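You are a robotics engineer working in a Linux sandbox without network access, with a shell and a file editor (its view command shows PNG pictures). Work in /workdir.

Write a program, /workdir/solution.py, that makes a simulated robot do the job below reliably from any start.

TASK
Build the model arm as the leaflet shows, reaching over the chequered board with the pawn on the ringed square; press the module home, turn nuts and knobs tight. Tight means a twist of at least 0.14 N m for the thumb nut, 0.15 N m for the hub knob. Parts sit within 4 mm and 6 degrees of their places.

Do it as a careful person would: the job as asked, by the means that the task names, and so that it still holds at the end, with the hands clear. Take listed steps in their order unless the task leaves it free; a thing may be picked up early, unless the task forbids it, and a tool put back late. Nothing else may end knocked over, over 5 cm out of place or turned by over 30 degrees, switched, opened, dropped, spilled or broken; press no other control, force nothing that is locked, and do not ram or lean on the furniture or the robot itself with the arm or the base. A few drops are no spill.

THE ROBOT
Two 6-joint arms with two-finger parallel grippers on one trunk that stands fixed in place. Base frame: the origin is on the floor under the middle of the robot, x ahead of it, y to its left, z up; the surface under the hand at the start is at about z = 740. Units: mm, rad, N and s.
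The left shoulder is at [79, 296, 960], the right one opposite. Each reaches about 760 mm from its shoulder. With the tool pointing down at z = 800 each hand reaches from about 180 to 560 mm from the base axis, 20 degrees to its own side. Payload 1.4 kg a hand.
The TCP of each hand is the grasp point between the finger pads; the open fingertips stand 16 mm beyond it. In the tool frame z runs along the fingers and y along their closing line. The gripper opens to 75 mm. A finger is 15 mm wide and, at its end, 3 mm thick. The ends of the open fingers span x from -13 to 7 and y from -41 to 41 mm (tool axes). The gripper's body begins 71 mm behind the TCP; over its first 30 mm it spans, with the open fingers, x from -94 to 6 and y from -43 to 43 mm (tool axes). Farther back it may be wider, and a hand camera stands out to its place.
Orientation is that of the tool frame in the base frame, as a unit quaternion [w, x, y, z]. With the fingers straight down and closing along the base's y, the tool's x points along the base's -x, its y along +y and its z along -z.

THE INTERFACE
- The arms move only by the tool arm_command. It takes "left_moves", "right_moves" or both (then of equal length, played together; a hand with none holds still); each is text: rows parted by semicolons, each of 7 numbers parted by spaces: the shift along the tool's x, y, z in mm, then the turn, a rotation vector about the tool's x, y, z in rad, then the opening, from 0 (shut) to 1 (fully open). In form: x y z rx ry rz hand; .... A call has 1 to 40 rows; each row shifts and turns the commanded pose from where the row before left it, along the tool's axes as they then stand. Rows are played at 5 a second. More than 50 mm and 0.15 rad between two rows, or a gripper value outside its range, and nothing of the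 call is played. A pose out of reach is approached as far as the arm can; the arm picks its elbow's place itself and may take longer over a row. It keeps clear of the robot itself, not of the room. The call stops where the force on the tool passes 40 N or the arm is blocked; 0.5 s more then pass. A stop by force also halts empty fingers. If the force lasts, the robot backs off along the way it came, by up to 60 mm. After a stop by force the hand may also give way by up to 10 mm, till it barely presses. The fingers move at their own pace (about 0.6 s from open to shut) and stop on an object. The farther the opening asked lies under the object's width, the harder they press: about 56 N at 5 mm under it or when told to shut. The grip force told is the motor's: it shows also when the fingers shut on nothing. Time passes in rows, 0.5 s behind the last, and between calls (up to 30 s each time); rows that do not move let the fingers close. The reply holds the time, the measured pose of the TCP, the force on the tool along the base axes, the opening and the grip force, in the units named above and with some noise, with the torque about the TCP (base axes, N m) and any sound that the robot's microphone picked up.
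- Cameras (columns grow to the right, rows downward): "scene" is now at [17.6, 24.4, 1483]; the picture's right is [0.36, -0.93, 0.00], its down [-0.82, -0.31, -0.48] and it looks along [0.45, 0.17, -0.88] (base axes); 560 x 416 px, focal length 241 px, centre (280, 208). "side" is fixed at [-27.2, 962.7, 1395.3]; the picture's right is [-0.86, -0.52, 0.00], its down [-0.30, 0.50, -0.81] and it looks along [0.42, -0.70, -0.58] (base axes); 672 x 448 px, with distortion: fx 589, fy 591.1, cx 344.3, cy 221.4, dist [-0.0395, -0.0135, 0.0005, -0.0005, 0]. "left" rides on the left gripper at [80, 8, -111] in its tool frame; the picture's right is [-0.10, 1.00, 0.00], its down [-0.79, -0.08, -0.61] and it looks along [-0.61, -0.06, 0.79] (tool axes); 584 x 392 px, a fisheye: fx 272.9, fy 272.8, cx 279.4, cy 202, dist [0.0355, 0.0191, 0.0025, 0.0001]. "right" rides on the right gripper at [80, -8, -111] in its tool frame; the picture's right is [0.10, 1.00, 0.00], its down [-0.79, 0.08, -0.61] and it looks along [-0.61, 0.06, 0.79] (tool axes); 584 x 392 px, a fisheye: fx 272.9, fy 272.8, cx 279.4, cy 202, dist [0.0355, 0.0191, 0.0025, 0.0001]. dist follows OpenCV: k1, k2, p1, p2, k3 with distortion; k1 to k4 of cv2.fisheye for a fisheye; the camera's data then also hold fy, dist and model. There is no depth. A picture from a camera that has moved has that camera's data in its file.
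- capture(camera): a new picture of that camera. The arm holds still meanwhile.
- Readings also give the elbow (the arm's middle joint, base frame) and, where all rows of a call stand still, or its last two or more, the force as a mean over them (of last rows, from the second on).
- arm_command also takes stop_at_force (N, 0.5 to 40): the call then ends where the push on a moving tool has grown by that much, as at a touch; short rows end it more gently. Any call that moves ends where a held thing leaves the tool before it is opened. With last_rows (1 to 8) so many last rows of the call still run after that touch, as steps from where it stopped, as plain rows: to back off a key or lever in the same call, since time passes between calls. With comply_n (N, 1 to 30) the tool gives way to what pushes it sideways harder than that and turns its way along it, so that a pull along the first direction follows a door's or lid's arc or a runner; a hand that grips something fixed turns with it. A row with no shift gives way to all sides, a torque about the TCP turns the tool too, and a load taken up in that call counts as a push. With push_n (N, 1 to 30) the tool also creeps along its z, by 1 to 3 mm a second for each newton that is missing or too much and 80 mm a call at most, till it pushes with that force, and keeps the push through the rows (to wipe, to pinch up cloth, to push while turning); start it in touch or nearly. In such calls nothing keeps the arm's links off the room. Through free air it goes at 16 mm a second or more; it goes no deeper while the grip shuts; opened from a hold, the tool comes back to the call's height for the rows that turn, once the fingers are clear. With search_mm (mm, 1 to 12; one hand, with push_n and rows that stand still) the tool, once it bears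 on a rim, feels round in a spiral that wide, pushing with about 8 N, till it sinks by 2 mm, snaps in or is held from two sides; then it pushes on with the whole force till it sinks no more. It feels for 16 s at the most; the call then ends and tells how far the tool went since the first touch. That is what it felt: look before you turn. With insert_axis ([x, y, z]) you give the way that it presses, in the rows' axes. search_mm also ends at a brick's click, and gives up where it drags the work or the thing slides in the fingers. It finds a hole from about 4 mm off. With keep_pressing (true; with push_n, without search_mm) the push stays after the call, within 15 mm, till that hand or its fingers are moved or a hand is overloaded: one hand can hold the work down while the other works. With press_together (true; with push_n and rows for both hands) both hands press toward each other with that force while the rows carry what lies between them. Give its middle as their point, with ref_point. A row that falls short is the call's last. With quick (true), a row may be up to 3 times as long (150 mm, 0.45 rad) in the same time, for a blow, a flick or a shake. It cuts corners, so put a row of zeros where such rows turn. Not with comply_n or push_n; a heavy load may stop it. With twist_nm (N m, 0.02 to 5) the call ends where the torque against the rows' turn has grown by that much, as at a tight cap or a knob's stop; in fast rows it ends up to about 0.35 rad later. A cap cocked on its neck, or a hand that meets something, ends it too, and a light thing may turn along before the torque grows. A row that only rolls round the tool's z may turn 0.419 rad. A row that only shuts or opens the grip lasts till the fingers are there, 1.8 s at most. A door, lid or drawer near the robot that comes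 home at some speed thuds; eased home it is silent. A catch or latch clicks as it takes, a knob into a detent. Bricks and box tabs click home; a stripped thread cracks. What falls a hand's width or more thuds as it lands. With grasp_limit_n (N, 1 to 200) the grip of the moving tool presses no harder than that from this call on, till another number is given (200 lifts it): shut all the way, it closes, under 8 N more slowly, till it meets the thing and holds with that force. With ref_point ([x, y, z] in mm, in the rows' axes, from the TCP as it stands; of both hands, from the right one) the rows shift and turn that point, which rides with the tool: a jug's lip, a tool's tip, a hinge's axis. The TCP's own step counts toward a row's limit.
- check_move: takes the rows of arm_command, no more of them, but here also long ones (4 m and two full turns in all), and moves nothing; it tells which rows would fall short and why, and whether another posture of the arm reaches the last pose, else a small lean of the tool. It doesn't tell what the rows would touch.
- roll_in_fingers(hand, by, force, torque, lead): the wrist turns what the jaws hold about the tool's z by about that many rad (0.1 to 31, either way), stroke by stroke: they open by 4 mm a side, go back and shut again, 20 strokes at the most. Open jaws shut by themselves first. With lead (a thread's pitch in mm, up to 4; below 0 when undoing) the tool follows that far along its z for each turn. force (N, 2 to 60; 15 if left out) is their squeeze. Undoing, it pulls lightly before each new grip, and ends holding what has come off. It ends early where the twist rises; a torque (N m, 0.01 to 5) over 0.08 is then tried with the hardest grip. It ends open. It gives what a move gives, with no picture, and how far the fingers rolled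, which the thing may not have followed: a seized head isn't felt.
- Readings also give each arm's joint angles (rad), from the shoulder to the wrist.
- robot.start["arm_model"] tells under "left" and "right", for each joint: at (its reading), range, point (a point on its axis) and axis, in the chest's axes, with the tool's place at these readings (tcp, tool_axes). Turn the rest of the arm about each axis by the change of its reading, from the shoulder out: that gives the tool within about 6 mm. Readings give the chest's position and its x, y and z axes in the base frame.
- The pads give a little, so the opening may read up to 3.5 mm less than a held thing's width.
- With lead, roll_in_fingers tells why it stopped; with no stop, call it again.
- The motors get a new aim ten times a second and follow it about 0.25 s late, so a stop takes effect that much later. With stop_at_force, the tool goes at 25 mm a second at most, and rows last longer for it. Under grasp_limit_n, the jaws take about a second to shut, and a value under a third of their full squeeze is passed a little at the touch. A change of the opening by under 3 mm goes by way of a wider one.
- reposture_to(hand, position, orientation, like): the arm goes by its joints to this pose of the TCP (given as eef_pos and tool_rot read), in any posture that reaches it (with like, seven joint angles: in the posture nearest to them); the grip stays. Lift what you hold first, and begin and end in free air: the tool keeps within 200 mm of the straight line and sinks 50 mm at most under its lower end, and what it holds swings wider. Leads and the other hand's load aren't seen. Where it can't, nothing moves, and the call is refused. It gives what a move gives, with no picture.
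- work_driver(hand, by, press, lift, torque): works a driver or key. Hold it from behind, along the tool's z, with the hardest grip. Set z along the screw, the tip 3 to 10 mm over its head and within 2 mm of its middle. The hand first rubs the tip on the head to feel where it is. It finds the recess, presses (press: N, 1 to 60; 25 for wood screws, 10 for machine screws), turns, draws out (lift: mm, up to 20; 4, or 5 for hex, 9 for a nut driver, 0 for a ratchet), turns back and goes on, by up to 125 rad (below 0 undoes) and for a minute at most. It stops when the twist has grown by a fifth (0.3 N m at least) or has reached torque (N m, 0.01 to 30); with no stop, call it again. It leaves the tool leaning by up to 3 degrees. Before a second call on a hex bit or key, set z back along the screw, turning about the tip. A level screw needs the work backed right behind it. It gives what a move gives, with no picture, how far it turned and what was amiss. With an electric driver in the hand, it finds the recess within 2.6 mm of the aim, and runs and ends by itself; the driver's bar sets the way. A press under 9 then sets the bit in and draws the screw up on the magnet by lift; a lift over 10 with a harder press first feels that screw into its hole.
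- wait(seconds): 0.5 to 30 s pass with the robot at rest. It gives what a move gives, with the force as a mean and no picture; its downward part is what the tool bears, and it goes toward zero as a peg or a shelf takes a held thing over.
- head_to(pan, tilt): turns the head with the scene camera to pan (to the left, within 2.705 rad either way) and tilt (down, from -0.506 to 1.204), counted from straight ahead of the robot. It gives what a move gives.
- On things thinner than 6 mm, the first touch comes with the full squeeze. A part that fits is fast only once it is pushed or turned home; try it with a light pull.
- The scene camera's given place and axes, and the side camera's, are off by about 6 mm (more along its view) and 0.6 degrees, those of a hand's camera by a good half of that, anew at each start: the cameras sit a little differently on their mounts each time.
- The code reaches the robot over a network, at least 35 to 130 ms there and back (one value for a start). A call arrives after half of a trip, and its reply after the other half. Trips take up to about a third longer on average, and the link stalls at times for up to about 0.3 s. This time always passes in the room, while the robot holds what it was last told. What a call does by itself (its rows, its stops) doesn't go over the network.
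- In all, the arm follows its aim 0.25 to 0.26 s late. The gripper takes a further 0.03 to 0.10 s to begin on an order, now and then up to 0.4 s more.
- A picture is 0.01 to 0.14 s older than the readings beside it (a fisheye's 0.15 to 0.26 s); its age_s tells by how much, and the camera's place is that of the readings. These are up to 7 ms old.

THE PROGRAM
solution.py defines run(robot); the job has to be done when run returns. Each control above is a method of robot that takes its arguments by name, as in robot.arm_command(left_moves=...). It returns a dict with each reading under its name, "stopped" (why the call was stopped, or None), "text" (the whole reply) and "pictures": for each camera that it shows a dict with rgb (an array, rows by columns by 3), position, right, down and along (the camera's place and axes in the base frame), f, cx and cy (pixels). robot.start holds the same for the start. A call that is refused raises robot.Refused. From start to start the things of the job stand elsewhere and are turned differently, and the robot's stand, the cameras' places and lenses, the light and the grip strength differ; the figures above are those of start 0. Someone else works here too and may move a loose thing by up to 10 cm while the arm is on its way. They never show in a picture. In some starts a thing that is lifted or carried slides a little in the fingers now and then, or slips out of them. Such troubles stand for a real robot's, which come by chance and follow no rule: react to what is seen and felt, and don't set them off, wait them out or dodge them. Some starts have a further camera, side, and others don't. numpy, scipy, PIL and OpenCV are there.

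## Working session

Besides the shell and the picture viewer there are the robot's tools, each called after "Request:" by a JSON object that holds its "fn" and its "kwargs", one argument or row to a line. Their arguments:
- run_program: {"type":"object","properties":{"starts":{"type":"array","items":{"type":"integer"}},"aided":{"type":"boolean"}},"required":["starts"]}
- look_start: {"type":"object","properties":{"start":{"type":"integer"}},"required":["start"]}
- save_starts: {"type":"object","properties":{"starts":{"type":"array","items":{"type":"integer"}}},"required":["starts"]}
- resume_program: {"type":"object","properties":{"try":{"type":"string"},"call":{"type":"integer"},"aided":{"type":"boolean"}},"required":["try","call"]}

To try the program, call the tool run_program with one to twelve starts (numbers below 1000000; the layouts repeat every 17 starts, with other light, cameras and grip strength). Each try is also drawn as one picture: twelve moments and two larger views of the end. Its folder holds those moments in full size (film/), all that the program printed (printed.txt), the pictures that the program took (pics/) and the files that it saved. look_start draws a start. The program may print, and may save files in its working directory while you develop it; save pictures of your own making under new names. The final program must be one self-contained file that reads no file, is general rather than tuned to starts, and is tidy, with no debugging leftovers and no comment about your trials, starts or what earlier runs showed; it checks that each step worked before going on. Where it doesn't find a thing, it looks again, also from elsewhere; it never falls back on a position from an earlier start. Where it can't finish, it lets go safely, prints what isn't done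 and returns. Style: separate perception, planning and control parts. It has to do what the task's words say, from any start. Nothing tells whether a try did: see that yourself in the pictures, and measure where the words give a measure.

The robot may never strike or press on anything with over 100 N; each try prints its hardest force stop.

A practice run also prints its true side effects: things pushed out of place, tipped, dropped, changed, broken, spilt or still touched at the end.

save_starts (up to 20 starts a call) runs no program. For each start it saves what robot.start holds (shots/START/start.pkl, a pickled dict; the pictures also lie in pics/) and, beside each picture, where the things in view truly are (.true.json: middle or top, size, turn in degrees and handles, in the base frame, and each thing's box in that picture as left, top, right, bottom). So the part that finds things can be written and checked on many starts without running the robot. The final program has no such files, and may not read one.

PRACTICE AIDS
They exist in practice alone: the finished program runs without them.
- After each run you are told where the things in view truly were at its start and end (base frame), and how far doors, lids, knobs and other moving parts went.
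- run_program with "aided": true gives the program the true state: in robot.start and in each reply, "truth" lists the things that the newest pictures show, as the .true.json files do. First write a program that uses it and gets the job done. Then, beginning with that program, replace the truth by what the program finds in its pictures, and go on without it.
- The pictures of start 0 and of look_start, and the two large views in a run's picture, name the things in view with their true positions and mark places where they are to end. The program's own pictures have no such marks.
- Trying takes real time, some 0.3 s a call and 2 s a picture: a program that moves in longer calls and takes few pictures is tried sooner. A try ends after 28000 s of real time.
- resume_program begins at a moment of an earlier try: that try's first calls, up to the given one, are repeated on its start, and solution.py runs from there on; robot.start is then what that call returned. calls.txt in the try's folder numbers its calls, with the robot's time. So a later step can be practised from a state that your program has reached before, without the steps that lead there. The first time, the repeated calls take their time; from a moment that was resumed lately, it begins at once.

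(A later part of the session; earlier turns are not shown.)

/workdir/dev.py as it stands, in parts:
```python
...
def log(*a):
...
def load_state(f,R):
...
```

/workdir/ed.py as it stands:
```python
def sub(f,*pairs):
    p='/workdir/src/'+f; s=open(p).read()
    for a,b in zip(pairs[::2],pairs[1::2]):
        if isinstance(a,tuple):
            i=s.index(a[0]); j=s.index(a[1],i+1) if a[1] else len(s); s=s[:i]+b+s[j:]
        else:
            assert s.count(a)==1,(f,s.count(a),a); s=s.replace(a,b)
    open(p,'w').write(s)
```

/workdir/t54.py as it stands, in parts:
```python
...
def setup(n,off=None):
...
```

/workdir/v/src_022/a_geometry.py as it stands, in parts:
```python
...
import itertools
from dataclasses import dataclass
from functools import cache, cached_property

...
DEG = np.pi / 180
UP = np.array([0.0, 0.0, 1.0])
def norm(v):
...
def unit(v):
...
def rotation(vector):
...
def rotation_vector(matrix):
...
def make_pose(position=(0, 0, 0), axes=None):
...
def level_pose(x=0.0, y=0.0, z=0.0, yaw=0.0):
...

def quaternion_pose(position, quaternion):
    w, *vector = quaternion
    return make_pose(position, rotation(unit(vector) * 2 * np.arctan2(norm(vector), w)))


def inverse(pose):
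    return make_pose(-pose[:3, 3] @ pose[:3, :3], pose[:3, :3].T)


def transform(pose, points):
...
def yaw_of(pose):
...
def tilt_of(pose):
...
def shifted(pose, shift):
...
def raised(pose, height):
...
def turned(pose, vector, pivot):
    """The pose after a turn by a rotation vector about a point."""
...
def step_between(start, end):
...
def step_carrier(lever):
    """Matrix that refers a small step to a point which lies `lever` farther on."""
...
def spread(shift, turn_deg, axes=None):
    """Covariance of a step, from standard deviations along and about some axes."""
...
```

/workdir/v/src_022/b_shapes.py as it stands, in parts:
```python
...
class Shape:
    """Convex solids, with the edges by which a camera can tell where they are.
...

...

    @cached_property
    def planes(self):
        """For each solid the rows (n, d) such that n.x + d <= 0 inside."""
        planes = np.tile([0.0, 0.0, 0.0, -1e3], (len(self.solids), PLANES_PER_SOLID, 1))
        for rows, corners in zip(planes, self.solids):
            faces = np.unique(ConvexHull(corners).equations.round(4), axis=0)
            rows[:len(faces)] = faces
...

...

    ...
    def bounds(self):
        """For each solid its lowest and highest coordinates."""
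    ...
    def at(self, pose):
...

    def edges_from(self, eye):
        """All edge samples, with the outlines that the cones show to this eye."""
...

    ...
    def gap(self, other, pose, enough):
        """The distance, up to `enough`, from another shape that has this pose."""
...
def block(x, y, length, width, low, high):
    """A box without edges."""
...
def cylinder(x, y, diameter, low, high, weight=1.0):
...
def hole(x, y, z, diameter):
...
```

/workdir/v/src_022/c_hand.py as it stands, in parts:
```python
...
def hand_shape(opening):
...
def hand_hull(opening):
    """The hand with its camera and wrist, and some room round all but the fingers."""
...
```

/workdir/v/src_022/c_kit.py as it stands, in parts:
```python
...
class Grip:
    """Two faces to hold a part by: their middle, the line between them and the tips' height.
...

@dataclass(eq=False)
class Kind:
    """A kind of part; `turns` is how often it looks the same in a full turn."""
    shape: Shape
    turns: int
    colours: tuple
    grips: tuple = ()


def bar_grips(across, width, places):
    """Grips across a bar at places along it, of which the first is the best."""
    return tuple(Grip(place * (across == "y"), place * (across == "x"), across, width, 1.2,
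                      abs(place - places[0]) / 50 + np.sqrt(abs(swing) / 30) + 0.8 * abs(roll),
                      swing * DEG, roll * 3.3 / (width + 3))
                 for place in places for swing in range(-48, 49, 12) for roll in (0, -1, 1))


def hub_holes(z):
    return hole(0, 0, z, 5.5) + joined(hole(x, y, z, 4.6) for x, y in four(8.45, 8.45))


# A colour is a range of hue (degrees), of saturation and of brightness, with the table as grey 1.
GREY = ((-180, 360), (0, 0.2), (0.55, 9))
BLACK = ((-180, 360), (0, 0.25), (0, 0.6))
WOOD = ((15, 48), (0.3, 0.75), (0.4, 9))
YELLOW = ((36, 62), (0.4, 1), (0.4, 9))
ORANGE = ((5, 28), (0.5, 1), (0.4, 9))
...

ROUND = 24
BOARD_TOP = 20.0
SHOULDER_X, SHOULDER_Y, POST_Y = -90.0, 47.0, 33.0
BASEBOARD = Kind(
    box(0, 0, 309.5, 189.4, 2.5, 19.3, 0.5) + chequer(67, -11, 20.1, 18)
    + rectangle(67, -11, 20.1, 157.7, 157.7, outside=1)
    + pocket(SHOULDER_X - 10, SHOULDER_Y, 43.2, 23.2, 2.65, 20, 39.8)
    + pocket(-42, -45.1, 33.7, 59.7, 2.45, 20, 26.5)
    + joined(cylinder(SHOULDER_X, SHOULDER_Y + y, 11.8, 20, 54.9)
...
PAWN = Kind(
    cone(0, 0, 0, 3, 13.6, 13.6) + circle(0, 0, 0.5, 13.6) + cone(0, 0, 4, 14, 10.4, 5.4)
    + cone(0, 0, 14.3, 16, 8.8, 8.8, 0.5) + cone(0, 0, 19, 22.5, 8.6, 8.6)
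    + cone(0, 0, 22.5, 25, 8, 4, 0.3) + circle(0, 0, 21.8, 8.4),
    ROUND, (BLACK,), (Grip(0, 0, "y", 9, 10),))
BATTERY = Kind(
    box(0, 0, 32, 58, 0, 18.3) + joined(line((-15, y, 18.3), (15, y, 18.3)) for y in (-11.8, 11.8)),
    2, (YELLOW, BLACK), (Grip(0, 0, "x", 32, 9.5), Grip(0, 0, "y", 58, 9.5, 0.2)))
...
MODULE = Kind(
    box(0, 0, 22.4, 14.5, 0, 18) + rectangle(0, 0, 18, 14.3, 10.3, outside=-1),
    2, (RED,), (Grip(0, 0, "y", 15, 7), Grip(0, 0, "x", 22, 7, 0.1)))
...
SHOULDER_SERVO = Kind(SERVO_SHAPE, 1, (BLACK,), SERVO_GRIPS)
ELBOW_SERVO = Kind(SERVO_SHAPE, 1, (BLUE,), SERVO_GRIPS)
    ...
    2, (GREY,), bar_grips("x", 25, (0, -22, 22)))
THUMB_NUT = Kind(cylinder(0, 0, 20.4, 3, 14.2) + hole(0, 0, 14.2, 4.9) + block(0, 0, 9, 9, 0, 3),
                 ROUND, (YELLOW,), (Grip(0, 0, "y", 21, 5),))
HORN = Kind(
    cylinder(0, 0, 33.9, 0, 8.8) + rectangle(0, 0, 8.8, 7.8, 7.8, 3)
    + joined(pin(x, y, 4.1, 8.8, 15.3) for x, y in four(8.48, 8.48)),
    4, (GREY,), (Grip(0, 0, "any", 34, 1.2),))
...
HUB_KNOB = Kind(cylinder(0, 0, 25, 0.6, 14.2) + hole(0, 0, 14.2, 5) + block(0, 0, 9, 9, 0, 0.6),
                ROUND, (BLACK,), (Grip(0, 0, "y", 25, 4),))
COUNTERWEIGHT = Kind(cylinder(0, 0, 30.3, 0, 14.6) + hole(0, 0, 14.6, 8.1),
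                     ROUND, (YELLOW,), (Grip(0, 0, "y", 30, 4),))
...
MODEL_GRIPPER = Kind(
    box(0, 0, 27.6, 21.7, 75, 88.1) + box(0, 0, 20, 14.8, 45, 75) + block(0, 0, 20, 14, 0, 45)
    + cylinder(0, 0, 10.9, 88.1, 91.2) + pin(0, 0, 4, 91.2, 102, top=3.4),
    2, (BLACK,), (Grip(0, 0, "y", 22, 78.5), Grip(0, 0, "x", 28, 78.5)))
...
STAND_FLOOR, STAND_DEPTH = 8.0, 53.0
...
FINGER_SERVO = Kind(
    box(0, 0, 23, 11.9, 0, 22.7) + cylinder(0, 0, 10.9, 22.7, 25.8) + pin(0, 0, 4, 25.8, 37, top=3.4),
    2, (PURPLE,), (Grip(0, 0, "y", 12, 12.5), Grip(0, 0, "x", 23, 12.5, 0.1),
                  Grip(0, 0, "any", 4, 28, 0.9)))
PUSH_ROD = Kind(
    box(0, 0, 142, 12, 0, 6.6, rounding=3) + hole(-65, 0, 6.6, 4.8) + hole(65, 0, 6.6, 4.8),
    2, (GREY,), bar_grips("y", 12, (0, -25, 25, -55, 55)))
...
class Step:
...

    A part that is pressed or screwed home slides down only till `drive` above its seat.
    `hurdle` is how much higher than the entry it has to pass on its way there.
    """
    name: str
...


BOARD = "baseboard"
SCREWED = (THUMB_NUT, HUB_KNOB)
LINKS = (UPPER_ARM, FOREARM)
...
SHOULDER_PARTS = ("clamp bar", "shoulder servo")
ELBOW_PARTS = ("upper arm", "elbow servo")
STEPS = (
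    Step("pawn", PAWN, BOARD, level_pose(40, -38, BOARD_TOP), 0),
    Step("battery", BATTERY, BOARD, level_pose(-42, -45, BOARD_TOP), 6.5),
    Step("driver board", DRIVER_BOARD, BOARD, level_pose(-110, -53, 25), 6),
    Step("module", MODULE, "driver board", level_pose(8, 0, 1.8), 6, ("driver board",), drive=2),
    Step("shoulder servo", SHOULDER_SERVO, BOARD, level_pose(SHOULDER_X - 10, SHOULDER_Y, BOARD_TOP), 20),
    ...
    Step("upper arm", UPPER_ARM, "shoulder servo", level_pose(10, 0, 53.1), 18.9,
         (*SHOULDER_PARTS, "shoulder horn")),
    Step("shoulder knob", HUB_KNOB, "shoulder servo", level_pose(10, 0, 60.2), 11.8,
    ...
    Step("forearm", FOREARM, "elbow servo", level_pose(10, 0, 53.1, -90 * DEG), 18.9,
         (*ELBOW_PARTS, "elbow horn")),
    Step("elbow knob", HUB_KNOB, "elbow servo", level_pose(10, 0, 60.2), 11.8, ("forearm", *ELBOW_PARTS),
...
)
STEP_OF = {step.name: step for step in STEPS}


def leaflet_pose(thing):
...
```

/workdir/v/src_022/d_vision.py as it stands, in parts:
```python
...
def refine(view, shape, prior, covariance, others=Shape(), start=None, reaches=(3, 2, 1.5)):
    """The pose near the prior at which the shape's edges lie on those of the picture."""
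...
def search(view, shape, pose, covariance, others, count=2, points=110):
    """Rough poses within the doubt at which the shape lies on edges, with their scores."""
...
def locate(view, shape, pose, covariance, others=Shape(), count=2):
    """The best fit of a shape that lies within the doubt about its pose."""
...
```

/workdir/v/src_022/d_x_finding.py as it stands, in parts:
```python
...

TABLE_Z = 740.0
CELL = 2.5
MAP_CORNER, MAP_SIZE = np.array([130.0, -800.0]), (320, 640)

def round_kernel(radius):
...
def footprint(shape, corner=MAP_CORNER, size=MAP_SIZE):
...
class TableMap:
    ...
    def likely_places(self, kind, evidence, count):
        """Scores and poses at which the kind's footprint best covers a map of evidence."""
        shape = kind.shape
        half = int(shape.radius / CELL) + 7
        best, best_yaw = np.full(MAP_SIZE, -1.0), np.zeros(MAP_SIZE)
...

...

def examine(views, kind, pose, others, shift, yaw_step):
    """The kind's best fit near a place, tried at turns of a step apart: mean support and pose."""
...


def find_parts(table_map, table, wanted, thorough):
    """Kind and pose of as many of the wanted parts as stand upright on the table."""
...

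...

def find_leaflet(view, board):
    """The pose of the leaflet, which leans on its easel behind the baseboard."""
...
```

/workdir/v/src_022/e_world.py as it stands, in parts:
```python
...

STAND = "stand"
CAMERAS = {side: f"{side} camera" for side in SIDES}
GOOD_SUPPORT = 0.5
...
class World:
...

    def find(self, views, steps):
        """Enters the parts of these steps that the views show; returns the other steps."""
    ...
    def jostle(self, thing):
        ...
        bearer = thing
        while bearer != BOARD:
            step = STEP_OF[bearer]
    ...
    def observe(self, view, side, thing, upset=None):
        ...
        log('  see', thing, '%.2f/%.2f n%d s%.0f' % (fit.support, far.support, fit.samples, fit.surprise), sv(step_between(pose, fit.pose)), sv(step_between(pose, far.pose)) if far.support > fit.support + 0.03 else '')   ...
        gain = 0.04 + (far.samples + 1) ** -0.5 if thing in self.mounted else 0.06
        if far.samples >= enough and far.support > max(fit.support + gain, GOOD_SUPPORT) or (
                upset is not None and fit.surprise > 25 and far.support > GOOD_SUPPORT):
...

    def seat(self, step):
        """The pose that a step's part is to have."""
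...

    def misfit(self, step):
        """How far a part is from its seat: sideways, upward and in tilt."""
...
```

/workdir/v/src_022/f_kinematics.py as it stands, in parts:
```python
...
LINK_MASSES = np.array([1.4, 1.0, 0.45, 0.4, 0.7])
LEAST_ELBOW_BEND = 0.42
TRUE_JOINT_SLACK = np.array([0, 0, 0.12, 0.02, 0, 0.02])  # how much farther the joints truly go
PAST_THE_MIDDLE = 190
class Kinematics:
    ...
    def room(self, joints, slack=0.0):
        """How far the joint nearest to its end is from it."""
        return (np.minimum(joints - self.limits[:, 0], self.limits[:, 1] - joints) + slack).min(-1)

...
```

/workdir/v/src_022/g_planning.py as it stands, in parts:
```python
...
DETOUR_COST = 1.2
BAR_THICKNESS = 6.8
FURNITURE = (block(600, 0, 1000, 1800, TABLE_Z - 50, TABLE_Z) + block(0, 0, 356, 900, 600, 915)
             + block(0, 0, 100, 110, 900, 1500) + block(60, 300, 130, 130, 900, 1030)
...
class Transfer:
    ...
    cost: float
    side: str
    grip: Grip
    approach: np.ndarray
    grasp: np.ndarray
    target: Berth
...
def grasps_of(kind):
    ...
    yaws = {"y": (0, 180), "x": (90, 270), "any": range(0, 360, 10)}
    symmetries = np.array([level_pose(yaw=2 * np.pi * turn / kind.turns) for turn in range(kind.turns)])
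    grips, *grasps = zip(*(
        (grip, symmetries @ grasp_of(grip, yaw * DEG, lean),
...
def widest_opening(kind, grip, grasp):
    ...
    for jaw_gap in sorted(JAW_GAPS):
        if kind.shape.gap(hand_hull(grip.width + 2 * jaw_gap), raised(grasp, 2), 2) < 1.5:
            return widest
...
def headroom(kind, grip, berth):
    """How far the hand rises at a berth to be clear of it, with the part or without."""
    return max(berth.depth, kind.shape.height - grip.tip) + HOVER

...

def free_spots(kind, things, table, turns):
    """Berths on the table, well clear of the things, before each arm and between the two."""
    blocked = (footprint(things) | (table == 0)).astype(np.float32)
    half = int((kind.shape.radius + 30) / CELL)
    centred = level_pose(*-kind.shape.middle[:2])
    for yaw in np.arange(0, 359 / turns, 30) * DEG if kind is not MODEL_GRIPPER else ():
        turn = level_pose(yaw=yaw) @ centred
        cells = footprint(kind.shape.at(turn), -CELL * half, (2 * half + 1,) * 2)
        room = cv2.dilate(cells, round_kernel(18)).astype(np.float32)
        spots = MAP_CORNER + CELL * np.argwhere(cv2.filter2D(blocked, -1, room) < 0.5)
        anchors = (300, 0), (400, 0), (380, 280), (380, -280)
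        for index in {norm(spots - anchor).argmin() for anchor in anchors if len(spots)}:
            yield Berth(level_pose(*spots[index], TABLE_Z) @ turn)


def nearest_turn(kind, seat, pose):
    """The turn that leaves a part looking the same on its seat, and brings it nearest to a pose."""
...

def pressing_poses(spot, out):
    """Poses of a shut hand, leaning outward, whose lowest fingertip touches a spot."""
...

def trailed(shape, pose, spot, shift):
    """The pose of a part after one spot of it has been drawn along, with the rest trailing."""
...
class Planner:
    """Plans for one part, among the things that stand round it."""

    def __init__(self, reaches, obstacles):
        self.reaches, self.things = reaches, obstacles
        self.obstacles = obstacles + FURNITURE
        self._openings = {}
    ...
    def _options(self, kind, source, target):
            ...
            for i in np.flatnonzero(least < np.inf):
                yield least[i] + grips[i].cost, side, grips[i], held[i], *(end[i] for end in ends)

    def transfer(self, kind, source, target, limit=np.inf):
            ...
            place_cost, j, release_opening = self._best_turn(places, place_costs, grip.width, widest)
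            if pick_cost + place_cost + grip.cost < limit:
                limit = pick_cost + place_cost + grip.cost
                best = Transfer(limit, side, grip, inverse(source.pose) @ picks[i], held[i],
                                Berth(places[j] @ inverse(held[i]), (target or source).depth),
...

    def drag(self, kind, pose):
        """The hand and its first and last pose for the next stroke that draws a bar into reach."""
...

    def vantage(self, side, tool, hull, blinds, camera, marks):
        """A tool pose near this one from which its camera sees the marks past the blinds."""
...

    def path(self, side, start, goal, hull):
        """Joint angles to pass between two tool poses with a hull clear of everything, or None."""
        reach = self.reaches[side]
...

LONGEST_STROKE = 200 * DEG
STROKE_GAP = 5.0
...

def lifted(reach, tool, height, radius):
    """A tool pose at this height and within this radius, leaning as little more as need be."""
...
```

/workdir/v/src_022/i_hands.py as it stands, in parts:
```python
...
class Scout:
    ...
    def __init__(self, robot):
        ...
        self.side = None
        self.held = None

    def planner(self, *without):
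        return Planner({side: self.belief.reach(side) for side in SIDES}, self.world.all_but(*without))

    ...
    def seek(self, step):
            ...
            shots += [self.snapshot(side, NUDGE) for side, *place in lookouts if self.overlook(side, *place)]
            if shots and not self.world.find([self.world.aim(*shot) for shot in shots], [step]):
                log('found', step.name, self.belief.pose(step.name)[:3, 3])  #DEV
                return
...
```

```bash
cd /workdir; cat > e1.py <<'E'
from ed import sub
sub('a_geometry.py','from dataclasses import dataclass\n','from dataclasses import dataclass, field\n',
('def quaternion_pose','def inverse'),'')
open('dev.py','a').write('''
def quaternion_pose(position, quaternion):
    w, *vector = quaternion
    return make_pose(position, rotation(unit(vector) * 2 * np.arctan2(norm(vector), w)))
''')
sub('b_shapes.py','''    @cached_property
    def radius(self):''','''    @cached_property
    def centre_of_mass(self):
        return np.average(self.bounds.mean(1), 0, np.ptp(self.bounds, axis=1).prod(1))

    @cached_property
    def radius(self):''',
'''    def edges_from(self, eye):''','''    def grounded(self, pose, level=0.0):
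        """The pose, raised or lowered so that the shape's lowest corner is at this level."""
        return raised(pose, level - transform(pose, self.corners)[:, 2].min())

    def edges_from(self, eye):''')
sub('c_kit.py',('@dataclass(eq=False)\nclass Kind','def bar_grips'),'''@dataclass(eq=False)
class Kind:
    """A kind of part, upright or fallen; `turns` is how often it looks the same in a full turn.

    A fallen part has the pose `lie` in a level frame on the table, in which its grips are
    given. A quarter turn makes it the kind `righted`.
    """
    shape: Shape
    turns: int
    colours: tuple
    grips: tuple = ()
    lie: np.ndarray = field(default_factory=make_pose)
    righted: "Kind" = None

    @cached_property
    def resting(self):
        """The shape in the level frame."""
        return self.shape.at(self.lie)

    def settled(self, pose):
        """The pose at rest on the table that is nearest to this one."""
        frame = pose @ inverse(self.lie)
        return level_pose(*frame[:2, 3], TABLE_Z, yaw_of(frame)) @ self.lie


''','ROUND = 24\n','TABLE_Z = 740.0\nROUND = 24\n',
'hole(0, 0, 14.2, 4.9) + block(0, 0, 9, 9, 0, 3)','hole(0, 0, 14.2, 4.9) + cylinder(0, 0, 12, 0, 3)',
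'''    `hurdle` is how much higher than the entry it has to pass on its way there.
''','''    `hurdle` is how much higher than the entry it has to pass on its way there. A part that
    sits on the pins of others is centred on these.
''',
'''(*SHOULDER_PARTS, "shoulder horn")),''','''(*SHOULDER_PARTS, "shoulder horn"), pins=("shoulder horn",)),''',
'''(*ELBOW_PARTS, "elbow horn")),''','''(*ELBOW_PARTS, "elbow horn"), pins=("elbow horn",)),''',
'BOARD = "baseboard"\n','BOARD, STAND = "baseboard", "stand"\n',
'''STEP_OF = {step.name: step for step in STEPS}
''','''STEP_OF = {step.name: step for step in STEPS}
STOWING = Step("model gripper", MODEL_GRIPPER, STAND, level_pose(z=STAND_FLOOR), STAND_DEPTH, (STAND,))
''',
'''

@dataclass(eq=False)
class Step:''','''
# The quarter turns after which a dropped part may come to rest.
FALLS = {PAWN: (1,), BATTERY: (1,), MODULE: (1, 2), SHOULDER_SERVO: (1, -1), ELBOW_SERVO: (1, -1),
         THUMB_NUT: (1, 2), HUB_KNOB: (1,), COUNTERWEIGHT: (1,), MODEL_GRIPPER: (1,), FINGER_SERVO: (1,)}


def toppled(kind, grip, quarters, righted):
    """The kind of a part that has fallen over about the line between a grip's faces."""
    axis = np.eye(3)["xy".index(grip.across)]
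    lie = min((kind.shape.grounded(make_pose(axes=rotation(axis * (90 * quarters + more) * DEG)))
               for more in range(-20, 21)), key=lambda pose: transform(pose, kind.shape.centre_of_mass)[2])
    spots = transform(lie, [UP * (grip.tip + higher) for higher in (3, 6)])
    grips = tuple(Grip(x, y, grip.across, grip.width, max(z - 7, 1.2), 0.2 * index)
                  for index, (x, y, z) in enumerate(spots))
    return Kind(kind.shape, kind.turns if quarters == 2 else 1, kind.colours, grips, lie, righted)


@cache
def lies_of(kind):
    """A kind of part upright, and in each of the ways that it may lie after a fall."""
    lies = [kind]
    for grip, quarters in itertools.product(kind.grips, FALLS.get(kind, ())):
        if grip.across != "any":
            lies.append(toppled(kind, grip, quarters, lies[-1] if quarters == 2 else kind))
    return lies


def lie_at(kind, pose):
    """The kind, upright or fallen, of a part that has this pose."""
    return min(lies_of(kind), key=lambda lie: tilt_of(pose @ inverse(lie.lie)))


@dataclass(eq=False)
class Step:''')
sub('d_x_finding.py','TABLE_Z = 740.0\n','',
'''        shape = kind.shape
        half = int(shape.radius''','''        shape = kind.resting
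        half = int(shape.radius''',
('def examine(','def find_leaflet'),'''def examine(views, kind, frame, others, shift, yaw_step):
    """The kind's best fit near a place, tried at turns of a step apart, over the best views."""
    shape = kind.resting
    middle = transform(frame, shape.middle)
    views = best_views(views, middle, others, 3)
    starts = []
    for view, yaw in itertools.product(views[:1], np.arange(0, 359.0 / kind.turns, yaw_step) * DEG):
        start = turned(frame, UP * yaw, middle)
        lever = step_carrier(start[:3, 3] - middle)
        doubt = lever @ spread([shift, shift, 1], [0.1, 0.1, 3 if yaw_step > 90 else yaw_step / 3]) @ lever.T
        starts += search(view, shape, start, doubt, others, 1)
    doubt = spread([1.5, 1.5, 1], [0.2, 0.2, min(3, 90 / shape.radius)])
    best = Fit(frame, doubt, 0.0, 0, 0.0)
    for _, start in sorted(starts, key=lambda entry: -entry[0])[:3]:
        first = refine(views[0], shape, start, doubt, others)
        if first.support > max(best.support - 0.1, 0.3):
            fits = [first] + [locate(view, shape, first.pose, doubt, others, 1) for view in views[1:]]
            samples = [fit.samples + 1 for fit in fits]
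            support = np.average([fit.support for fit in fits], weights=samples)
            if support > best.support:
                best = Fit(kind.settled(first.pose @ kind.lie), doubt, support, max(samples), 0.0)
    return best


def find_parts(table_map, table, wanted, thorough, fallen):
    """Kind and pose of as many of the wanted parts as stand on the table or, if `fallen`, lie there."""
    views, others = table_map.views, table_map.known
    free = (cv2.dilate(footprint(others), round_kernel(CELL)) == 0) * cv2.erode(table, round_kernel(15))
    candidates = []
    for kind in dict.fromkeys(wanted):
        likeness = table_map.likeness(kind.colours)
        evidence = np.maximum(likeness, 0.6 * thorough) * table_map.detail * free
        shift = (5 if thorough else 3) + kind.shape.height / 15
        yaw_step = 30 if thorough or kind.shape.radius < 44 else 180
        for lie in lies_of(kind) if fallen else [kind]:
            for _, place in table_map.likely_places(lie, evidence, wanted.count(kind) + 3 + 4 * thorough):
                fit = examine(views, lie, place, others, shift, yaw_step)
                if fit.support > 0.52:
                    cells = footprint(kind.shape.at(fit.pose))
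                    size = 0.25 * np.log(fit.samples) if fallen else 0.05 * np.log(kind.shape.radius)
                    log('   candidate', lies_of(kind).index(lie), fit.support, fit.samples, fit.pose[:3, 3]) if fallen else 0  #DEV
                    candidates.append((fit.support + 0.3 * cv2.mean(likeness, cells)[0] + size, kind, fit.pose, cells))
    wanted, found, taken = list(wanted), [], np.zeros(MAP_SIZE, np.uint8)
    for _, kind, pose, cells in sorted(candidates, key=lambda entry: -entry[0]):
        if kind in wanted and (cells & taken).sum() < 0.2 * cells.sum():
            wanted.remove(kind)
            found.append((kind, pose))
            taken |= cells
    return found


def find_baseboard(view):
    table_map = TableMap([view])
    wood = cv2.morphologyEx(table_map.likeness(BASEBOARD.colours), cv2.MORPH_CLOSE, round_kernel(15))
    places = table_map.likely_places(BASEBOARD, wood * table_map.table, 5)
    fit = max((examine([view], BASEBOARD, place, Shape(), 10, 180) for _, place in places),
              key=lambda fit: fit.support, default=None)
    return fit.pose if fit and fit.support > 0.5 else None


''')
sub('e_world.py','STAND = "stand"\n','',
'def find(self, views, steps):','def find(self, views, steps, fallen=False):',
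'wanted, thorough)','wanted, thorough, fallen)',
'while bearer != BOARD:','while bearer in STEP_OF:',
'''        gain = 0.04 + (far.samples + 1) ** -0.5 if thing in self.mounted else 0.06
        if far.samples >= enough and far.support > max(fit.support + gain, GOOD_SUPPORT) or (''',
'''        if far.samples >= enough and far.support > max(fit.support + self.wariness(thing, far), GOOD_SUPPORT) or (''',
('    def seat(self, step):','    def misfit'),'''    def wariness(self, thing, fit):
        """How much more support than the expected pose a fit needs to show that a thing has moved."""
        if thing not in self.mounted:
            return 0.06
        chance, step = 0.04 + (fit.samples + 1) ** -0.5, STEP_OF.get(thing)
        if thing == BOARD or step.kind in LINKS:
            return chance
        astray = norm(transform(inverse(self.seat(step)) @ fit.pose, UP * step.entry)[:2])
        return chance + np.interp(astray, (2, 4), (0, 0.15))

    def seat(self, step):
        """The pose that a step's part is to have."""
        seat = self.belief.pose(step.base) @ step.seat
        if len(step.pins) == 1:
            seat[:2, 3] = transform(self.belief.pose(*step.pins), HORN.shape.middle)[:2]
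        elif step.pins:
            first, second = (transform(self.belief.pose(thing), UP * self.shapes[thing].height)
                             for thing in step.pins)
            seat = level_pose(*(first + second)[:2] / 2, seat[2, 3], np.arctan2(*(second - first)[1::-1]))
        return seat

''')
sub('f_kinematics.py','LEAST_ELBOW_BEND = 0.42\n','LEAST_ELBOW_BEND = 0.38\nSTRETCH_WORTH = np.array([1, 1, 0.45, 1, 1, 1])  # an elbow that is nearly straight moves the tool little\n',
'''        return (np.minimum(joints - self.limits[:, 0], self.limits[:, 1] - joints) + slack).min(-1)''',
'''        low, high = self.limits.T
        return np.minimum((joints - low + slack) * STRETCH_WORTH, high - joints + slack).min(-1)''')
sub('g_planning.py','BAR_THICKNESS = 6.8\n','RAKE_GAP = 11.0\n',
'''    side: str
    grip: Grip
    approach''','''    side: str
    kind: Kind
    grip: Grip
    approach''',
'''    symmetries = np.array([level_pose(yaw=2 * np.pi * turn / kind.turns) for turn in range(kind.turns)])
''','''    symmetries = inverse(kind.lie) @ [level_pose(yaw=2 * np.pi * turn / kind.turns) for turn in range(kind.turns)]
''',
'if kind.shape.gap(hand_hull(grip.width + 2 * jaw_gap), raised(grasp, 2), 2) < 1.5:','if kind.resting.gap(hand_hull(grip.width + 2 * jaw_gap), raised(kind.lie @ grasp, 2), 2) < 1.5:',
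'return max(berth.depth, kind.shape.height - grip.tip) + HOVER','return max(berth.depth, kind.resting.height - grip.tip) + HOVER',
('def free_spots','def nearest_turn'),'''def free_spots(kind, things, table, turns):
    """Berths on the table, well clear of the things, before each arm and between the two."""
    blocked = (footprint(things) | (table == 0)).astype(np.float32)
    half = int((kind.resting.radius + 30) / CELL)
    centred = level_pose(*-kind.resting.middle[:2])
    for yaw in np.arange(0, 359 / turns, 30) * DEG if kind is not MODEL_GRIPPER else ():
        turn = level_pose(yaw=yaw) @ centred
        cells = footprint(kind.resting.at(turn), -CELL * half, (2 * half + 1,) * 2)
        room = cv2.dilate(cells, round_kernel(18)).astype(np.float32)
        spots = MAP_CORNER + CELL * np.argwhere(cv2.filter2D(blocked, -1, room) < 0.5)
        anchors = (300, 0), (400, 0), (380, 280), (380, -280)
        for index in {norm(spots - anchor).argmin() for anchor in anchors if len(spots)}:
            yield Berth(level_pose(*spots[index], TABLE_Z) @ turn @ kind.lie)


''',
('def pressing_poses','def trailed'),'''def raking_poses(spot, out):
    """Poses of a shut hand, leaning outward, whose lowest fingertip is at a spot."""
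    corners = hand_shape(0).corners
    tips, bearing = corners[corners[:, 2] > FINGERTIP - 1], np.arctan2(out[1], out[0])
    for lean, yaw, roll in itertools.product(range(24, 58, 3), range(-32, 33, 8), range(-90, 91, 15)):
        axes = rotation(UP * (bearing + yaw * DEG)) @ leaning_axes(lean * DEG) @ rotation(UP * roll * DEG)
        yield make_pose(spot - min(tips @ axes.T, key=UP.dot), axes)


''',
'''    """Plans for one part, among the things that stand round it."""

    def __init__(self, reaches, obstacles):
        self.reaches, self.things = reaches, obstacles
''','''    """Plans for one part, among the things that stand round it; it shuns grips that have failed again."""

    def __init__(self, reaches, obstacles, failed=()):
        self.reaches, self.things, self.failed = reaches, obstacles, failed
''',
'''                yield least[i] + grips[i].cost, side, grips[i], held[i], *(end[i] for end in ends)
''','''                yield least[i] + self.grip_cost(side, grips[i]), side, grips[i], held[i], *(end[i] for end in ends)

    def grip_cost(self, side, grip):
        return grip.cost + 0.7 * max(self.failed.count((side, grip)) - 1, 0)
''',
'''            if pick_cost + place_cost + grip.cost < limit:
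                limit = pick_cost + place_cost + grip.cost
                best = Transfer(limit, side, grip,''','''            if pick_cost + place_cost + self.grip_cost(side, grip) < limit:
                limit = pick_cost + place_cost + self.grip_cost(side, grip)
                best = Transfer(limit, side, kind, grip,''',
('    def drag(self','    def vantage'),'''    def righting(self, kind, source, table):
        """The transfers that turn a fallen part back by nearly a quarter turn; it tips the rest itself."""
        axis = unit(rotation_vector(inverse(kind.righted.lie) @ kind.lie))
        tilted = [(tilt / 10, Berth(kind.shape.grounded(spot.pose @ make_pose(axes=rotation(axis * tilt * DEG)), TABLE_Z)))
                  for spot in free_spots(kind.righted, self.things, table, 1) for tilt in (8, 16)]
        direct = [(cost + leg.cost, leg) for cost, target in tilted if (leg := self.transfer(kind, source, target))]
        if direct:
            return [min(direct, key=lambda entry: entry[0])[1]]
        usable = [(cost + leg.cost, target) for cost, target in tilted if (leg := self.transfer(kind, target, None))]
        detours = (self.detour(kind, source, target, table, self)
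                   for _, target in sorted(usable, key=lambda entry: entry[0]))
        return next(filter(None, detours), [])

    def rake(self, kind, pose):
        """The hand and its poses for a stroke that draws a bar nearer by its far edge."""
        best = np.inf, None, None
        places = {(grip.x, grip.y, grip.across, grip.width) for grip in kind.grips if grip.swing}
        for (side, reach), (x, y, across, width) in itertools.product(self.reaches.items(), sorted(places)):
            spot, way = transform(pose, (x, y, 1)), pose[:3, "xy".index(across)]
            way = way * -np.sign(way @ reach.arm.outward(spot))
            start = spot - way * (width / 2 + RAKE_GAP)
            first = self._fingertips_at(reach, start, lambda tool: tool[2, 2] - 3 * min(reach.margin(tool), 0.14))
            for length in (70, 55, 40, 25) if first is not None else ():
                end = trailed(kind.shape, pose, spot, way * (length - RAKE_GAP))
                last = self._fingertips_at(reach, start + way * length, lambda tool: norm(step_between(first, tool)[3:]))
                if last is not None and self.things.gap(kind.shape, end, 10) >= 10:
                    pickup = self.transfer(kind, Berth(end), None)
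                    cost = (pickup.cost if pickup else 9 - length / 100) - 10 * min(reach.margin(first), 0.14)
                    best = min(best, (cost, side, (first, last)), key=lambda entry: entry[0])
        return best[1:]

    def _fingertips_at(self, reach, spot, cost):
        """The cheapest pose, if any, that has the shut fingertips at a spot and the hand clear."""
        tools = np.array(list(raking_poses(spot, reach.arm.outward(spot))))
        return next((tool for tool in sorted(tools[reach.margin(tools) > LEAST_MARGIN], key=cost)
                     if self.obstacles.gap(hand_hull(0), tool, 1) > 0.5), None)

    def resting_place(self, kind, side, grasp, width, table):
        """The best spot on the table for a part that a hand holds by this grasp, or None."""
        def cost(spot):
            tool = spot.pose @ grasp
            return (reach_cost(self.reaches[side], tool, kind.shape.height + HOVER)
                    + self.opening_at(tool, width, FULL_OPENING)[0])

        for lie in lies_of(kind):
            spot = min(free_spots(lie, self.things, table, 1), key=cost, default=None)
            if spot and cost(spot) < np.inf:
                return spot
        return None

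''',
('    def path(self','LONGEST_STROKE = '),'''    def path(self, side, start, goal, hull, gap):
        """Joint angles to pass between two tool poses with a hull this far from everything, or None."""
        reach = self.reaches[side]
        ends = [(pose[:3, 3], self.obstacles.gap(hull, pose, gap)) for pose in (start, goal)]
        near = norm(goal[:2, 3] - start[:2, 3]) < 50
        lowest = max(start[2, 3], goal[2, 3], TABLE_Z + CRUISE_HEIGHT + hull.height)
        routes = ([lifted(reach, start, lowest + rise, radius), lifted(reach, goal, lowest + rise, radius)]
                  for rise in (10, 40, 70, 100, 140, 190) for radius in (np.inf, 420, 320))
        for vias in itertools.chain([[]] * int(near), routes):
            corners = reach.joints(np.array([start, *vias, goal]))
            if not np.isnan(corners).any() and all(reach.margin(via) > 0 for via in vias):
                if all(self._leg_is_clear(reach, *leg, hull, gap, ends) for leg in itertools.pairwise(corners)):
                    return corners
        return self.path(side, start, goal, hull, NARROW_GAP) if gap > NARROW_GAP else None

    def _leg_is_clear(self, reach, first, last, hull, gap, ends):
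        count = int(norm((last - first) * JOINT_LEVERS) / 18) + 2
        for joints in np.linspace(first, last, count)[1:]:
            tool = reach.forward(joints)
            needed = min(gap, *(room - 2 + 0.12 * norm(tool[:2, 3] - end[:2]) for end, room in ends))
            if self.obstacles.gap(hull, tool, max(needed, 1)) < needed:
                return False
        return True


''',
('LONGEST_STROKE = ','def lifted'),'',
'RAKE_GAP = 11.0\n','''RAKE_GAP = 11.0
LONGEST_STROKE = 200 * DEG
STROKE_GAP = 5.0
PATH_GAP, NARROW_GAP = 16.0, 7.0
CRUISE_HEIGHT = 45.0
JOINT_LEVERS = np.array([500, 450, 350, 250, 200, 120])
''')
sub('i_hands.py','''        self.held = None

''','''        self.held = None
        self.failed_grips = []

''',
'''for side in SIDES}, self.world.all_but(*without))''','''for side in SIDES}, self.world.all_but(*without),
                       self.failed_grips)''',
'goal, hull)\n','goal, hull, PATH_GAP)\n',
'for shot in shots], [step]):','for shot in shots], [step], fallen=True):',
"log('found', step.name, self.belief.pose(step.name)[:3, 3])","log('found', step.name, self.belief.pose(step.name)[:3, 3], self.belief.pose(step.name)[:3, 2])")
E
python e1.py; cat > t67.py <<'E'
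from t54 import *
for off in (0,3,-3):
    b=setup(5,off); P=level_pose(717,-6,740,99*DEG); pl=b.planner('push rod')
    for k in range(3):
        t0=time.time(); pk=pl.transfer(PUSH_ROD,Berth(P),None); print(off,'pickup',pk and (pk.side,round(pk.cost,1),pk.grip.x,round(pk.grip.swing/DEG),pk.grip.roll),P[:2,3],yaw_of(P)/DEG)
        if pk and pk.cost<4.5: break
        side,T=pl.rake(PUSH_ROD,P)
        if not side: print('none'); break
        a,c=(transform(t,(0,0,16)) for t in T); print('  ',side,a,c,[np.arccos(-t[2,2])/DEG for t in T],b.belief.reach(side).margin(T),norm(step_between(*T)[3:])/DEG,time.time()-t0)
        w=(c-a)*(1,1,0); P=trailed(PUSH_ROD.shape,P,a+unit(w)*17,w-unit(w)*11)
E
python t67.py
```

```text
0 pickup None [717.  -6.] 99.0
   right [742.83 -52.29 745.98] [689.2  -60.32 745.15] [np.float64(57.0), np.float64(45.0)] [0.15 0.26] 12.030782906930783 4.895128011703491
0 pickup ('right', np.float64(6.1), -25, -36, -0.22) [700.15 -14.54] 68.64069644735176
   right [699.95 -77.86 742.72] [677.66 -67.99 742.58] [np.float64(36.0), np.float64(32.99999999999999)] [0.14 0.14] 9.897723525971967 6.301612138748169
0 pickup None [697.25 -12.6 ] 58.89227268205592
none
3 pickup None [717.  -6.] 99.0
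   right [745.91 -63.   744.6 ] [692.34 -71.5  743.86] [np.float64(50.99999999999999), np.float64(39.0)] [0.13 0.26] 12.030782906930781 7.927334308624268
3 pickup ('right', np.float64(6.3), -25, -36, -0.22) [706.18 -14.85] 68.57579728960783
   right [705.89 -78.19 742.72] [682.92 -68.92 742.43] [np.float64(36.0), np.float64(29.99999999999999)] [0.15 0.1 ] 6.165061377161891 8.355657577514648
3 pickup ('right', np.float64(5.2), -25, -24, -0.22) [703.11 -13.38] 58.527578727386775
none
-3 pickup None [717.  -6.] 99.0
none
```

```bash
cd /workdir; cat > t68.py <<'E'
from t54 import *
for off in (0,-3):
  b=setup(5,off); pl=b.planner('push rod')
  for x,y in ((712,-10),(700,-10),(685,-10),(700,-50),(700,30)):
    o=[]
    for yaw in range(30,170,10):
        P=level_pose(x,y,740,yaw*DEG)
        if pl.things.gap(PUSH_ROD.shape,P,3)<3: o.append('  x '); continue
        pk=pl.transfer(PUSH_ROD,Berth(P),None); o.append('%s%.1f'%(pk.side[0],pk.cost) if pk else '  - ')
    print(off,x,y,' '.join(o))
print('         ',' '.join('%4d'%y for y in range(30,170,10)))
E
python t68.py
```

```text
0 712 -10 r5.8   -    -    -    -    -    -    -    -    -    -    -    x    x 
0 700 -10   x    x    -    -  r6.2   -    -    -    -    -    -    x    x    x 
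0 685 -10   x    x    x    x    -    -    -  l7.3   -    x    x    x    x    x 
0 700 -50   x    x  r6.3 r5.8 r5.1 r5.8 r6.3 r6.9   -    -    -    x    x    x 
0 700 30   x    x    -    -    -    -    -    -    -    -    -    x    x    x 
-3 712 -10 r6.3   -    -    -    -    -    -    -    -    -    -    -    x    x 
-3 700 -10   x    x    -    -    -    -    -    -    -    -    -    x    x    x 
-3 685 -10   x    x    x    x    -    -    -    -    -    x    x    x    x    x 
-3 700 -50   x    x    -    -    -    -    -    -    -    -    -    x    x    x 
-3 700 30   x    x    -    -    -    -    -    -    -    -    -    x    x    x 
            30   40   50   60   70   80   90  100  110  120  130  140  150  160
```

```bash
cd /workdir; cat > t68.py <<'E'
from t54 import *
for sh in ((-45,0),(-30,35),(0,46)):
 for off in (0,-3):
  b=setup(5,off); b.belief.poses[BOARD]=shifted(b.belief.poses[BOARD],(*sh,0)); pl=b.planner('push rod')
  print(sh,'gap to others',b.world.all_but(BOARD).gap(BASEBOARD.shape,b.belief.pose(BOARD),40),'rake',pl.rake(PUSH_ROD,level_pose(717,-6,740,99*DEG))[0])
  for x,y in ((700,-10),(670,-10),(690,-40)):
    o=[]
    for yaw in range(40,150,10):
        P=level_pose(x,y,740,yaw*DEG)
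        if pl.things.gap(PUSH_ROD.shape,P,3)<3: o.append('  x '); continue
        pk=pl.transfer(PUSH_ROD,Berth(P),None); o.append('%s%.1f'%(pk.side[0],pk.cost) if pk else '  - ')
    print('%2d'%off,x,y,' '.join(o))
print('          ',' '.join('%4d'%y for y in range(40,150,10)))
E
python t68.py; grep -h "truth" runs/021_start*/log.txt | awk '{print $(NF-2),$(NF-1),$NF}' | uniq -c | awk '$1>3' | head -60 | tr '\n' ';'
```

```text
(-45, 0) gap to others 0.1954205085344114 rake right
 0 700 -10 r3.7 r4.5 r5.5 r6.2   -    -  l6.5   -    -  l6.3 l5.9
 0 670 -10 r2.7 r3.4 r3.6 r3.8 r4.0 r5.6 l5.2 l4.5 l4.1 l3.9 l3.9
 0 690 -40 r3.4 r3.6 r3.8 r4.0 r5.4 r6.1 r7.1 r7.9 r6.5 l5.0 r4.5
(-45, 0) gap to others 0.1954205085344114 rake left
-3 700 -10 r4.0 r5.3   -    -    -    -    -    -    -    -  l6.5
-3 670 -10 r2.7 r3.4 r3.6 r4.0 r4.3 r6.3 l5.6 l4.6 l4.5 l4.0 l3.9
-3 690 -40 r3.4 r3.7 r4.1 r4.5   -    -    -    -    -  l5.4 r5.1
(-30, 35) gap to others 8.649938201367945 rake left
 0 700 -10 r3.7 r4.5 r4.3 r4.5 r6.5   -    -    -  l5.6 l5.3 l4.2
 0 670 -10   x  r4.6 r3.6 r3.8 r4.0 r6.0 l4.4 l4.1 l4.2 l3.7   x 
 0 690 -40 r3.4 r3.6 r3.8 r4.0 r4.0 r6.1 r7.1 r7.9 l4.7 l4.6 l4.1
(-30, 35) gap to others 8.649938201367945 rake left
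-3 700 -10 r4.0 r5.1 r5.1 r6.3   -    -    -    -    -    -  l5.2
-3 670 -10   x  r4.6 r3.6 r4.0 r4.3   -  l5.3 l4.8 l4.6 l5.4   x 
-3 690 -40 r3.4 r3.7 r4.1 r4.5 r4.6   -    -    -  l6.5 l5.3 l4.5
(0, 46) gap to others -1.8988983069890537 rake right
 0 700 -10   x    -  r4.3 r4.5 r6.6   -    -    -    -  l7.4   x 
 0 670 -10   x    x    x    x    -  r7.1 r7.0   x    x    x    x 
 0 690 -40   x    -    -    -  r5.4 r6.1 r7.1 r7.9   -    x    x 
(0, 46) gap to others -1.8988983069890537 rake None
-3 700 -10   x    -  r5.1 r6.2 r7.1   -    -    -    -    -    x 
-3 670 -10   x    x    x    x    -    -    -    x    x    x    x 
-3 690 -40   x    -    -    -    -    -    -    -    -    x    x 
             40   50   60   70   80   90  100  110  120  130  140
     10 [446.0, 176.0] -88.0;     25 777.0] -88.0 0;      4 [445.0, 176.0] -88.0;     40 [446.0, 177.0] -88.0;     10 [437.0, -20.0] -90.0;     26 777.0] -90.0 0;     12 [437.0, -20.0] -90.0;     43 [437.0, -19.0] -90.0;     10 [487.0, 80.0] -90.0;     14 777.0] -90.0 0;     16 777.0] -89.0 0;      7 777.0] -90.0 0;     13 [486.0, 81.0] -89.0;      7 [486.0, 81.0] -90.0;     48 [487.0, 81.0] -90.0;     10 [437.0, 80.0] -90.0;     25 777.0] -90.0 0;     52 [437.0, 81.0] -90.0;     15 [537.0, 180.0] -90.0;     43 777.0] -90.0 0;     23 [537.0, 181.0] -90.0;     28 [537.0, 181.0] -90.0;     10 [481.0, 17.0] -85.0;     35 777.0] -85.0 0;     63 [481.0, 18.0] -85.0;     10 [449.0, 142.0] -94.0;     25 777.0] -94.0 0;     54 [449.0, 142.0] -94.0;     10 [490.0, 33.0] -92.0;     47 777.0] -92.0 0;      8 [491.0, 34.0] -92.0;     57 [491.0, 34.0] -92.0;     10 [487.0, 130.0] -90.0;     26 777.0] -90.0 0;      7 [487.0, 130.0] -90.0;     39 [487.0, 131.0] -90.0;     10 [477.0, 163.0] -91.0;      9 777.0] -91.0 0;     16 777.0] -92.0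 0;      4 [477.0, 164.0] -92.0;     10 [478.0, 164.0] -92.0;     40 [477.0, 164.0] -92.0;     21 [551.0, 35.0] -91.0;     10 [493.0, 36.0] -88.0;     43 777.0] -88.0 0;     73 [493.0, 38.0] -88.0;
```

```bash
cd /workdir; cat > e2.py <<'E'
from ed import sub
sub('g_planning.py',('    def rake(self','    def resting_place'),'''    def rake(self, kind, pose):
        """The cost of the pickup that follows, the hand and its poses for the best stroke that draws a bar nearer."""
        best = np.inf, None, None
        for side, reach in self.reaches.items():
            for end, tools in self._rake_strokes(reach, kind, pose):
                pickup = self.transfer(kind, Berth(end), None, best[0])
                cost = pickup.cost if pickup else 9 + reach.arm.radius_of(end[:3, 3]) / 1000
                best = min(best, (cost, side, tools), key=lambda entry: entry[0])
        return best

    def _rake_strokes(self, reach, kind, pose):
        """Strokes of the fingertips behind the nearer end of a bar: its pose after each, and the tool's poses."""
        grip = min((grip for grip in kind.grips if grip.swing),
                   key=lambda grip: reach.arm.radius_of(transform(pose, (grip.x, grip.y, 0))))
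        spot, away = transform(pose, (grip.x, grip.y, 1)), pose[:3, "xy".index(grip.across)]
        away = away * np.sign(away @ reach.arm.outward(spot))
        edge = spot + away * grip.width / 2
        first = self._fingertips_at(reach, edge + away * RAKE_GAP,
                                    lambda tool: tool[2, 2] - 3 * min(reach.margin(tool), 0.14))
        for heading, length in itertools.product((-40, -20, 0, 20, 40), (30, 50, 75, 100) * (first is not None)):
            shift = rotation(UP * heading * DEG) @ away * -length
            end = trailed(kind.shape, pose, spot, shift)
            if self.things.gap(kind.shape, end, 10) >= 10:
                last = self._fingertips_at(reach, edge + away * 5 + shift, lambda tool: -np.trace(first[:3, :3].T @ tool[:3, :3]))
                if last is not None:
                    yield end, (first, last)

    def _fingertips_at(self, reach, spot, cost):
        """The cheapest pose, if any, that has the shut fingertips at a spot and the hand clear."""
        tools = np.array(list(raking_poses(spot, reach.arm.outward(spot))))
        return next((tool for tool in sorted(tools[reach.margin(tools) > LEAST_MARGIN], key=cost)
                     if self.obstacles.gap(hand_hull(0), raised(tool, 2), 1) > 0.5), None)

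''','RAKE_GAP = 11.0','RAKE_GAP = 10.0')
E
python e2.py; cat > t67.py <<'E'
from t54 import *
for off in (0,3,-3):
    b=setup(5,off); P=level_pose(717,-6,740,99*DEG); pl=b.planner('push rod')
    for k in range(3):
        t0=time.time(); pk=pl.transfer(PUSH_ROD,Berth(P),None); print(off,'pickup',pk and (pk.side,round(pk.cost,1),pk.grip.x,round(pk.grip.swing/DEG),pk.grip.roll),P[:2,3],yaw_of(P)/DEG)
        if pk and pk.cost<4.5: break
        cost,side,T=pl.rake(PUSH_ROD,P)
        if not side: print('none'); break
        a,c=(transform(t,(0,0,16)) for t in T); print('  ',cost,side,a,c,[np.arccos(-t[2,2])/DEG for t in T],b.belief.reach(side).margin(T),norm(step_between(*T)[3:])/DEG,time.time()-t0)
        P=[e for e,t in pl._rake_strokes(pl.reaches[side],PUSH_ROD,P) if np.allclose(t[1],T[1])][0]
for f in sorted(glob.glob('runs/021*/state_36.pkl')):
    _,b=load_state(f,None); print([ (b.belief.errors[s][3]/DEG).round(1) for s in SIDES],end=' ')
E
python t67.py | sed 's/np.float64//g'
```

```text
0 pickup None [717.  -6.] 99.0
   4.680505725871781 right [741.84 -52.45 745.98] [ 689.3  -109.03  744.41] [(57.0), (36.0)] [0.15 0.17] 21.232266521946894 6.8066794872283936
0 pickup ('right', (4.7), -25, 0, -0.22) [695.83 -65.47] 69.30813048269019
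none
3 pickup None [717.  -6.] 99.0
   4.248505725871781 right [743.18 -64.58 743.24] [ 691.56 -120.72  743.23] [(48.0), (29.99999999999999)] [0.13 0.12] 26.152830748739483 5.706979751586914
3 pickup ('right', (4.2), -25, 0, -0.22) [695.83 -65.47] 69.30813048269019
-3 pickup None [717.  -6.] 99.0
   9.659805875796762 right [741.84 -52.45 745.98] [ 673.51 -127.6   743.23] [(57.0), (29.99999999999999)] [0.05 0.05] 30.14263974977174 4.6573028564453125
-3 pickup None [684.25 -86.43] 63.8350672853764
none
[(1.1), (-1.5)] [(0.4), (-0.1)] [(-3.0), (-1.8)] [(-1.5), (1.7)] [(1.5), (0.0)] [(-0.0), (4.3)] [(-3.0), (-0.6)] [(-1.7), (1.2)] [(-0.8), (-4.6)] [(0.1), (-3.3)] [(-3.3), (-0.4)] [(5.7), (1.3)] 
```

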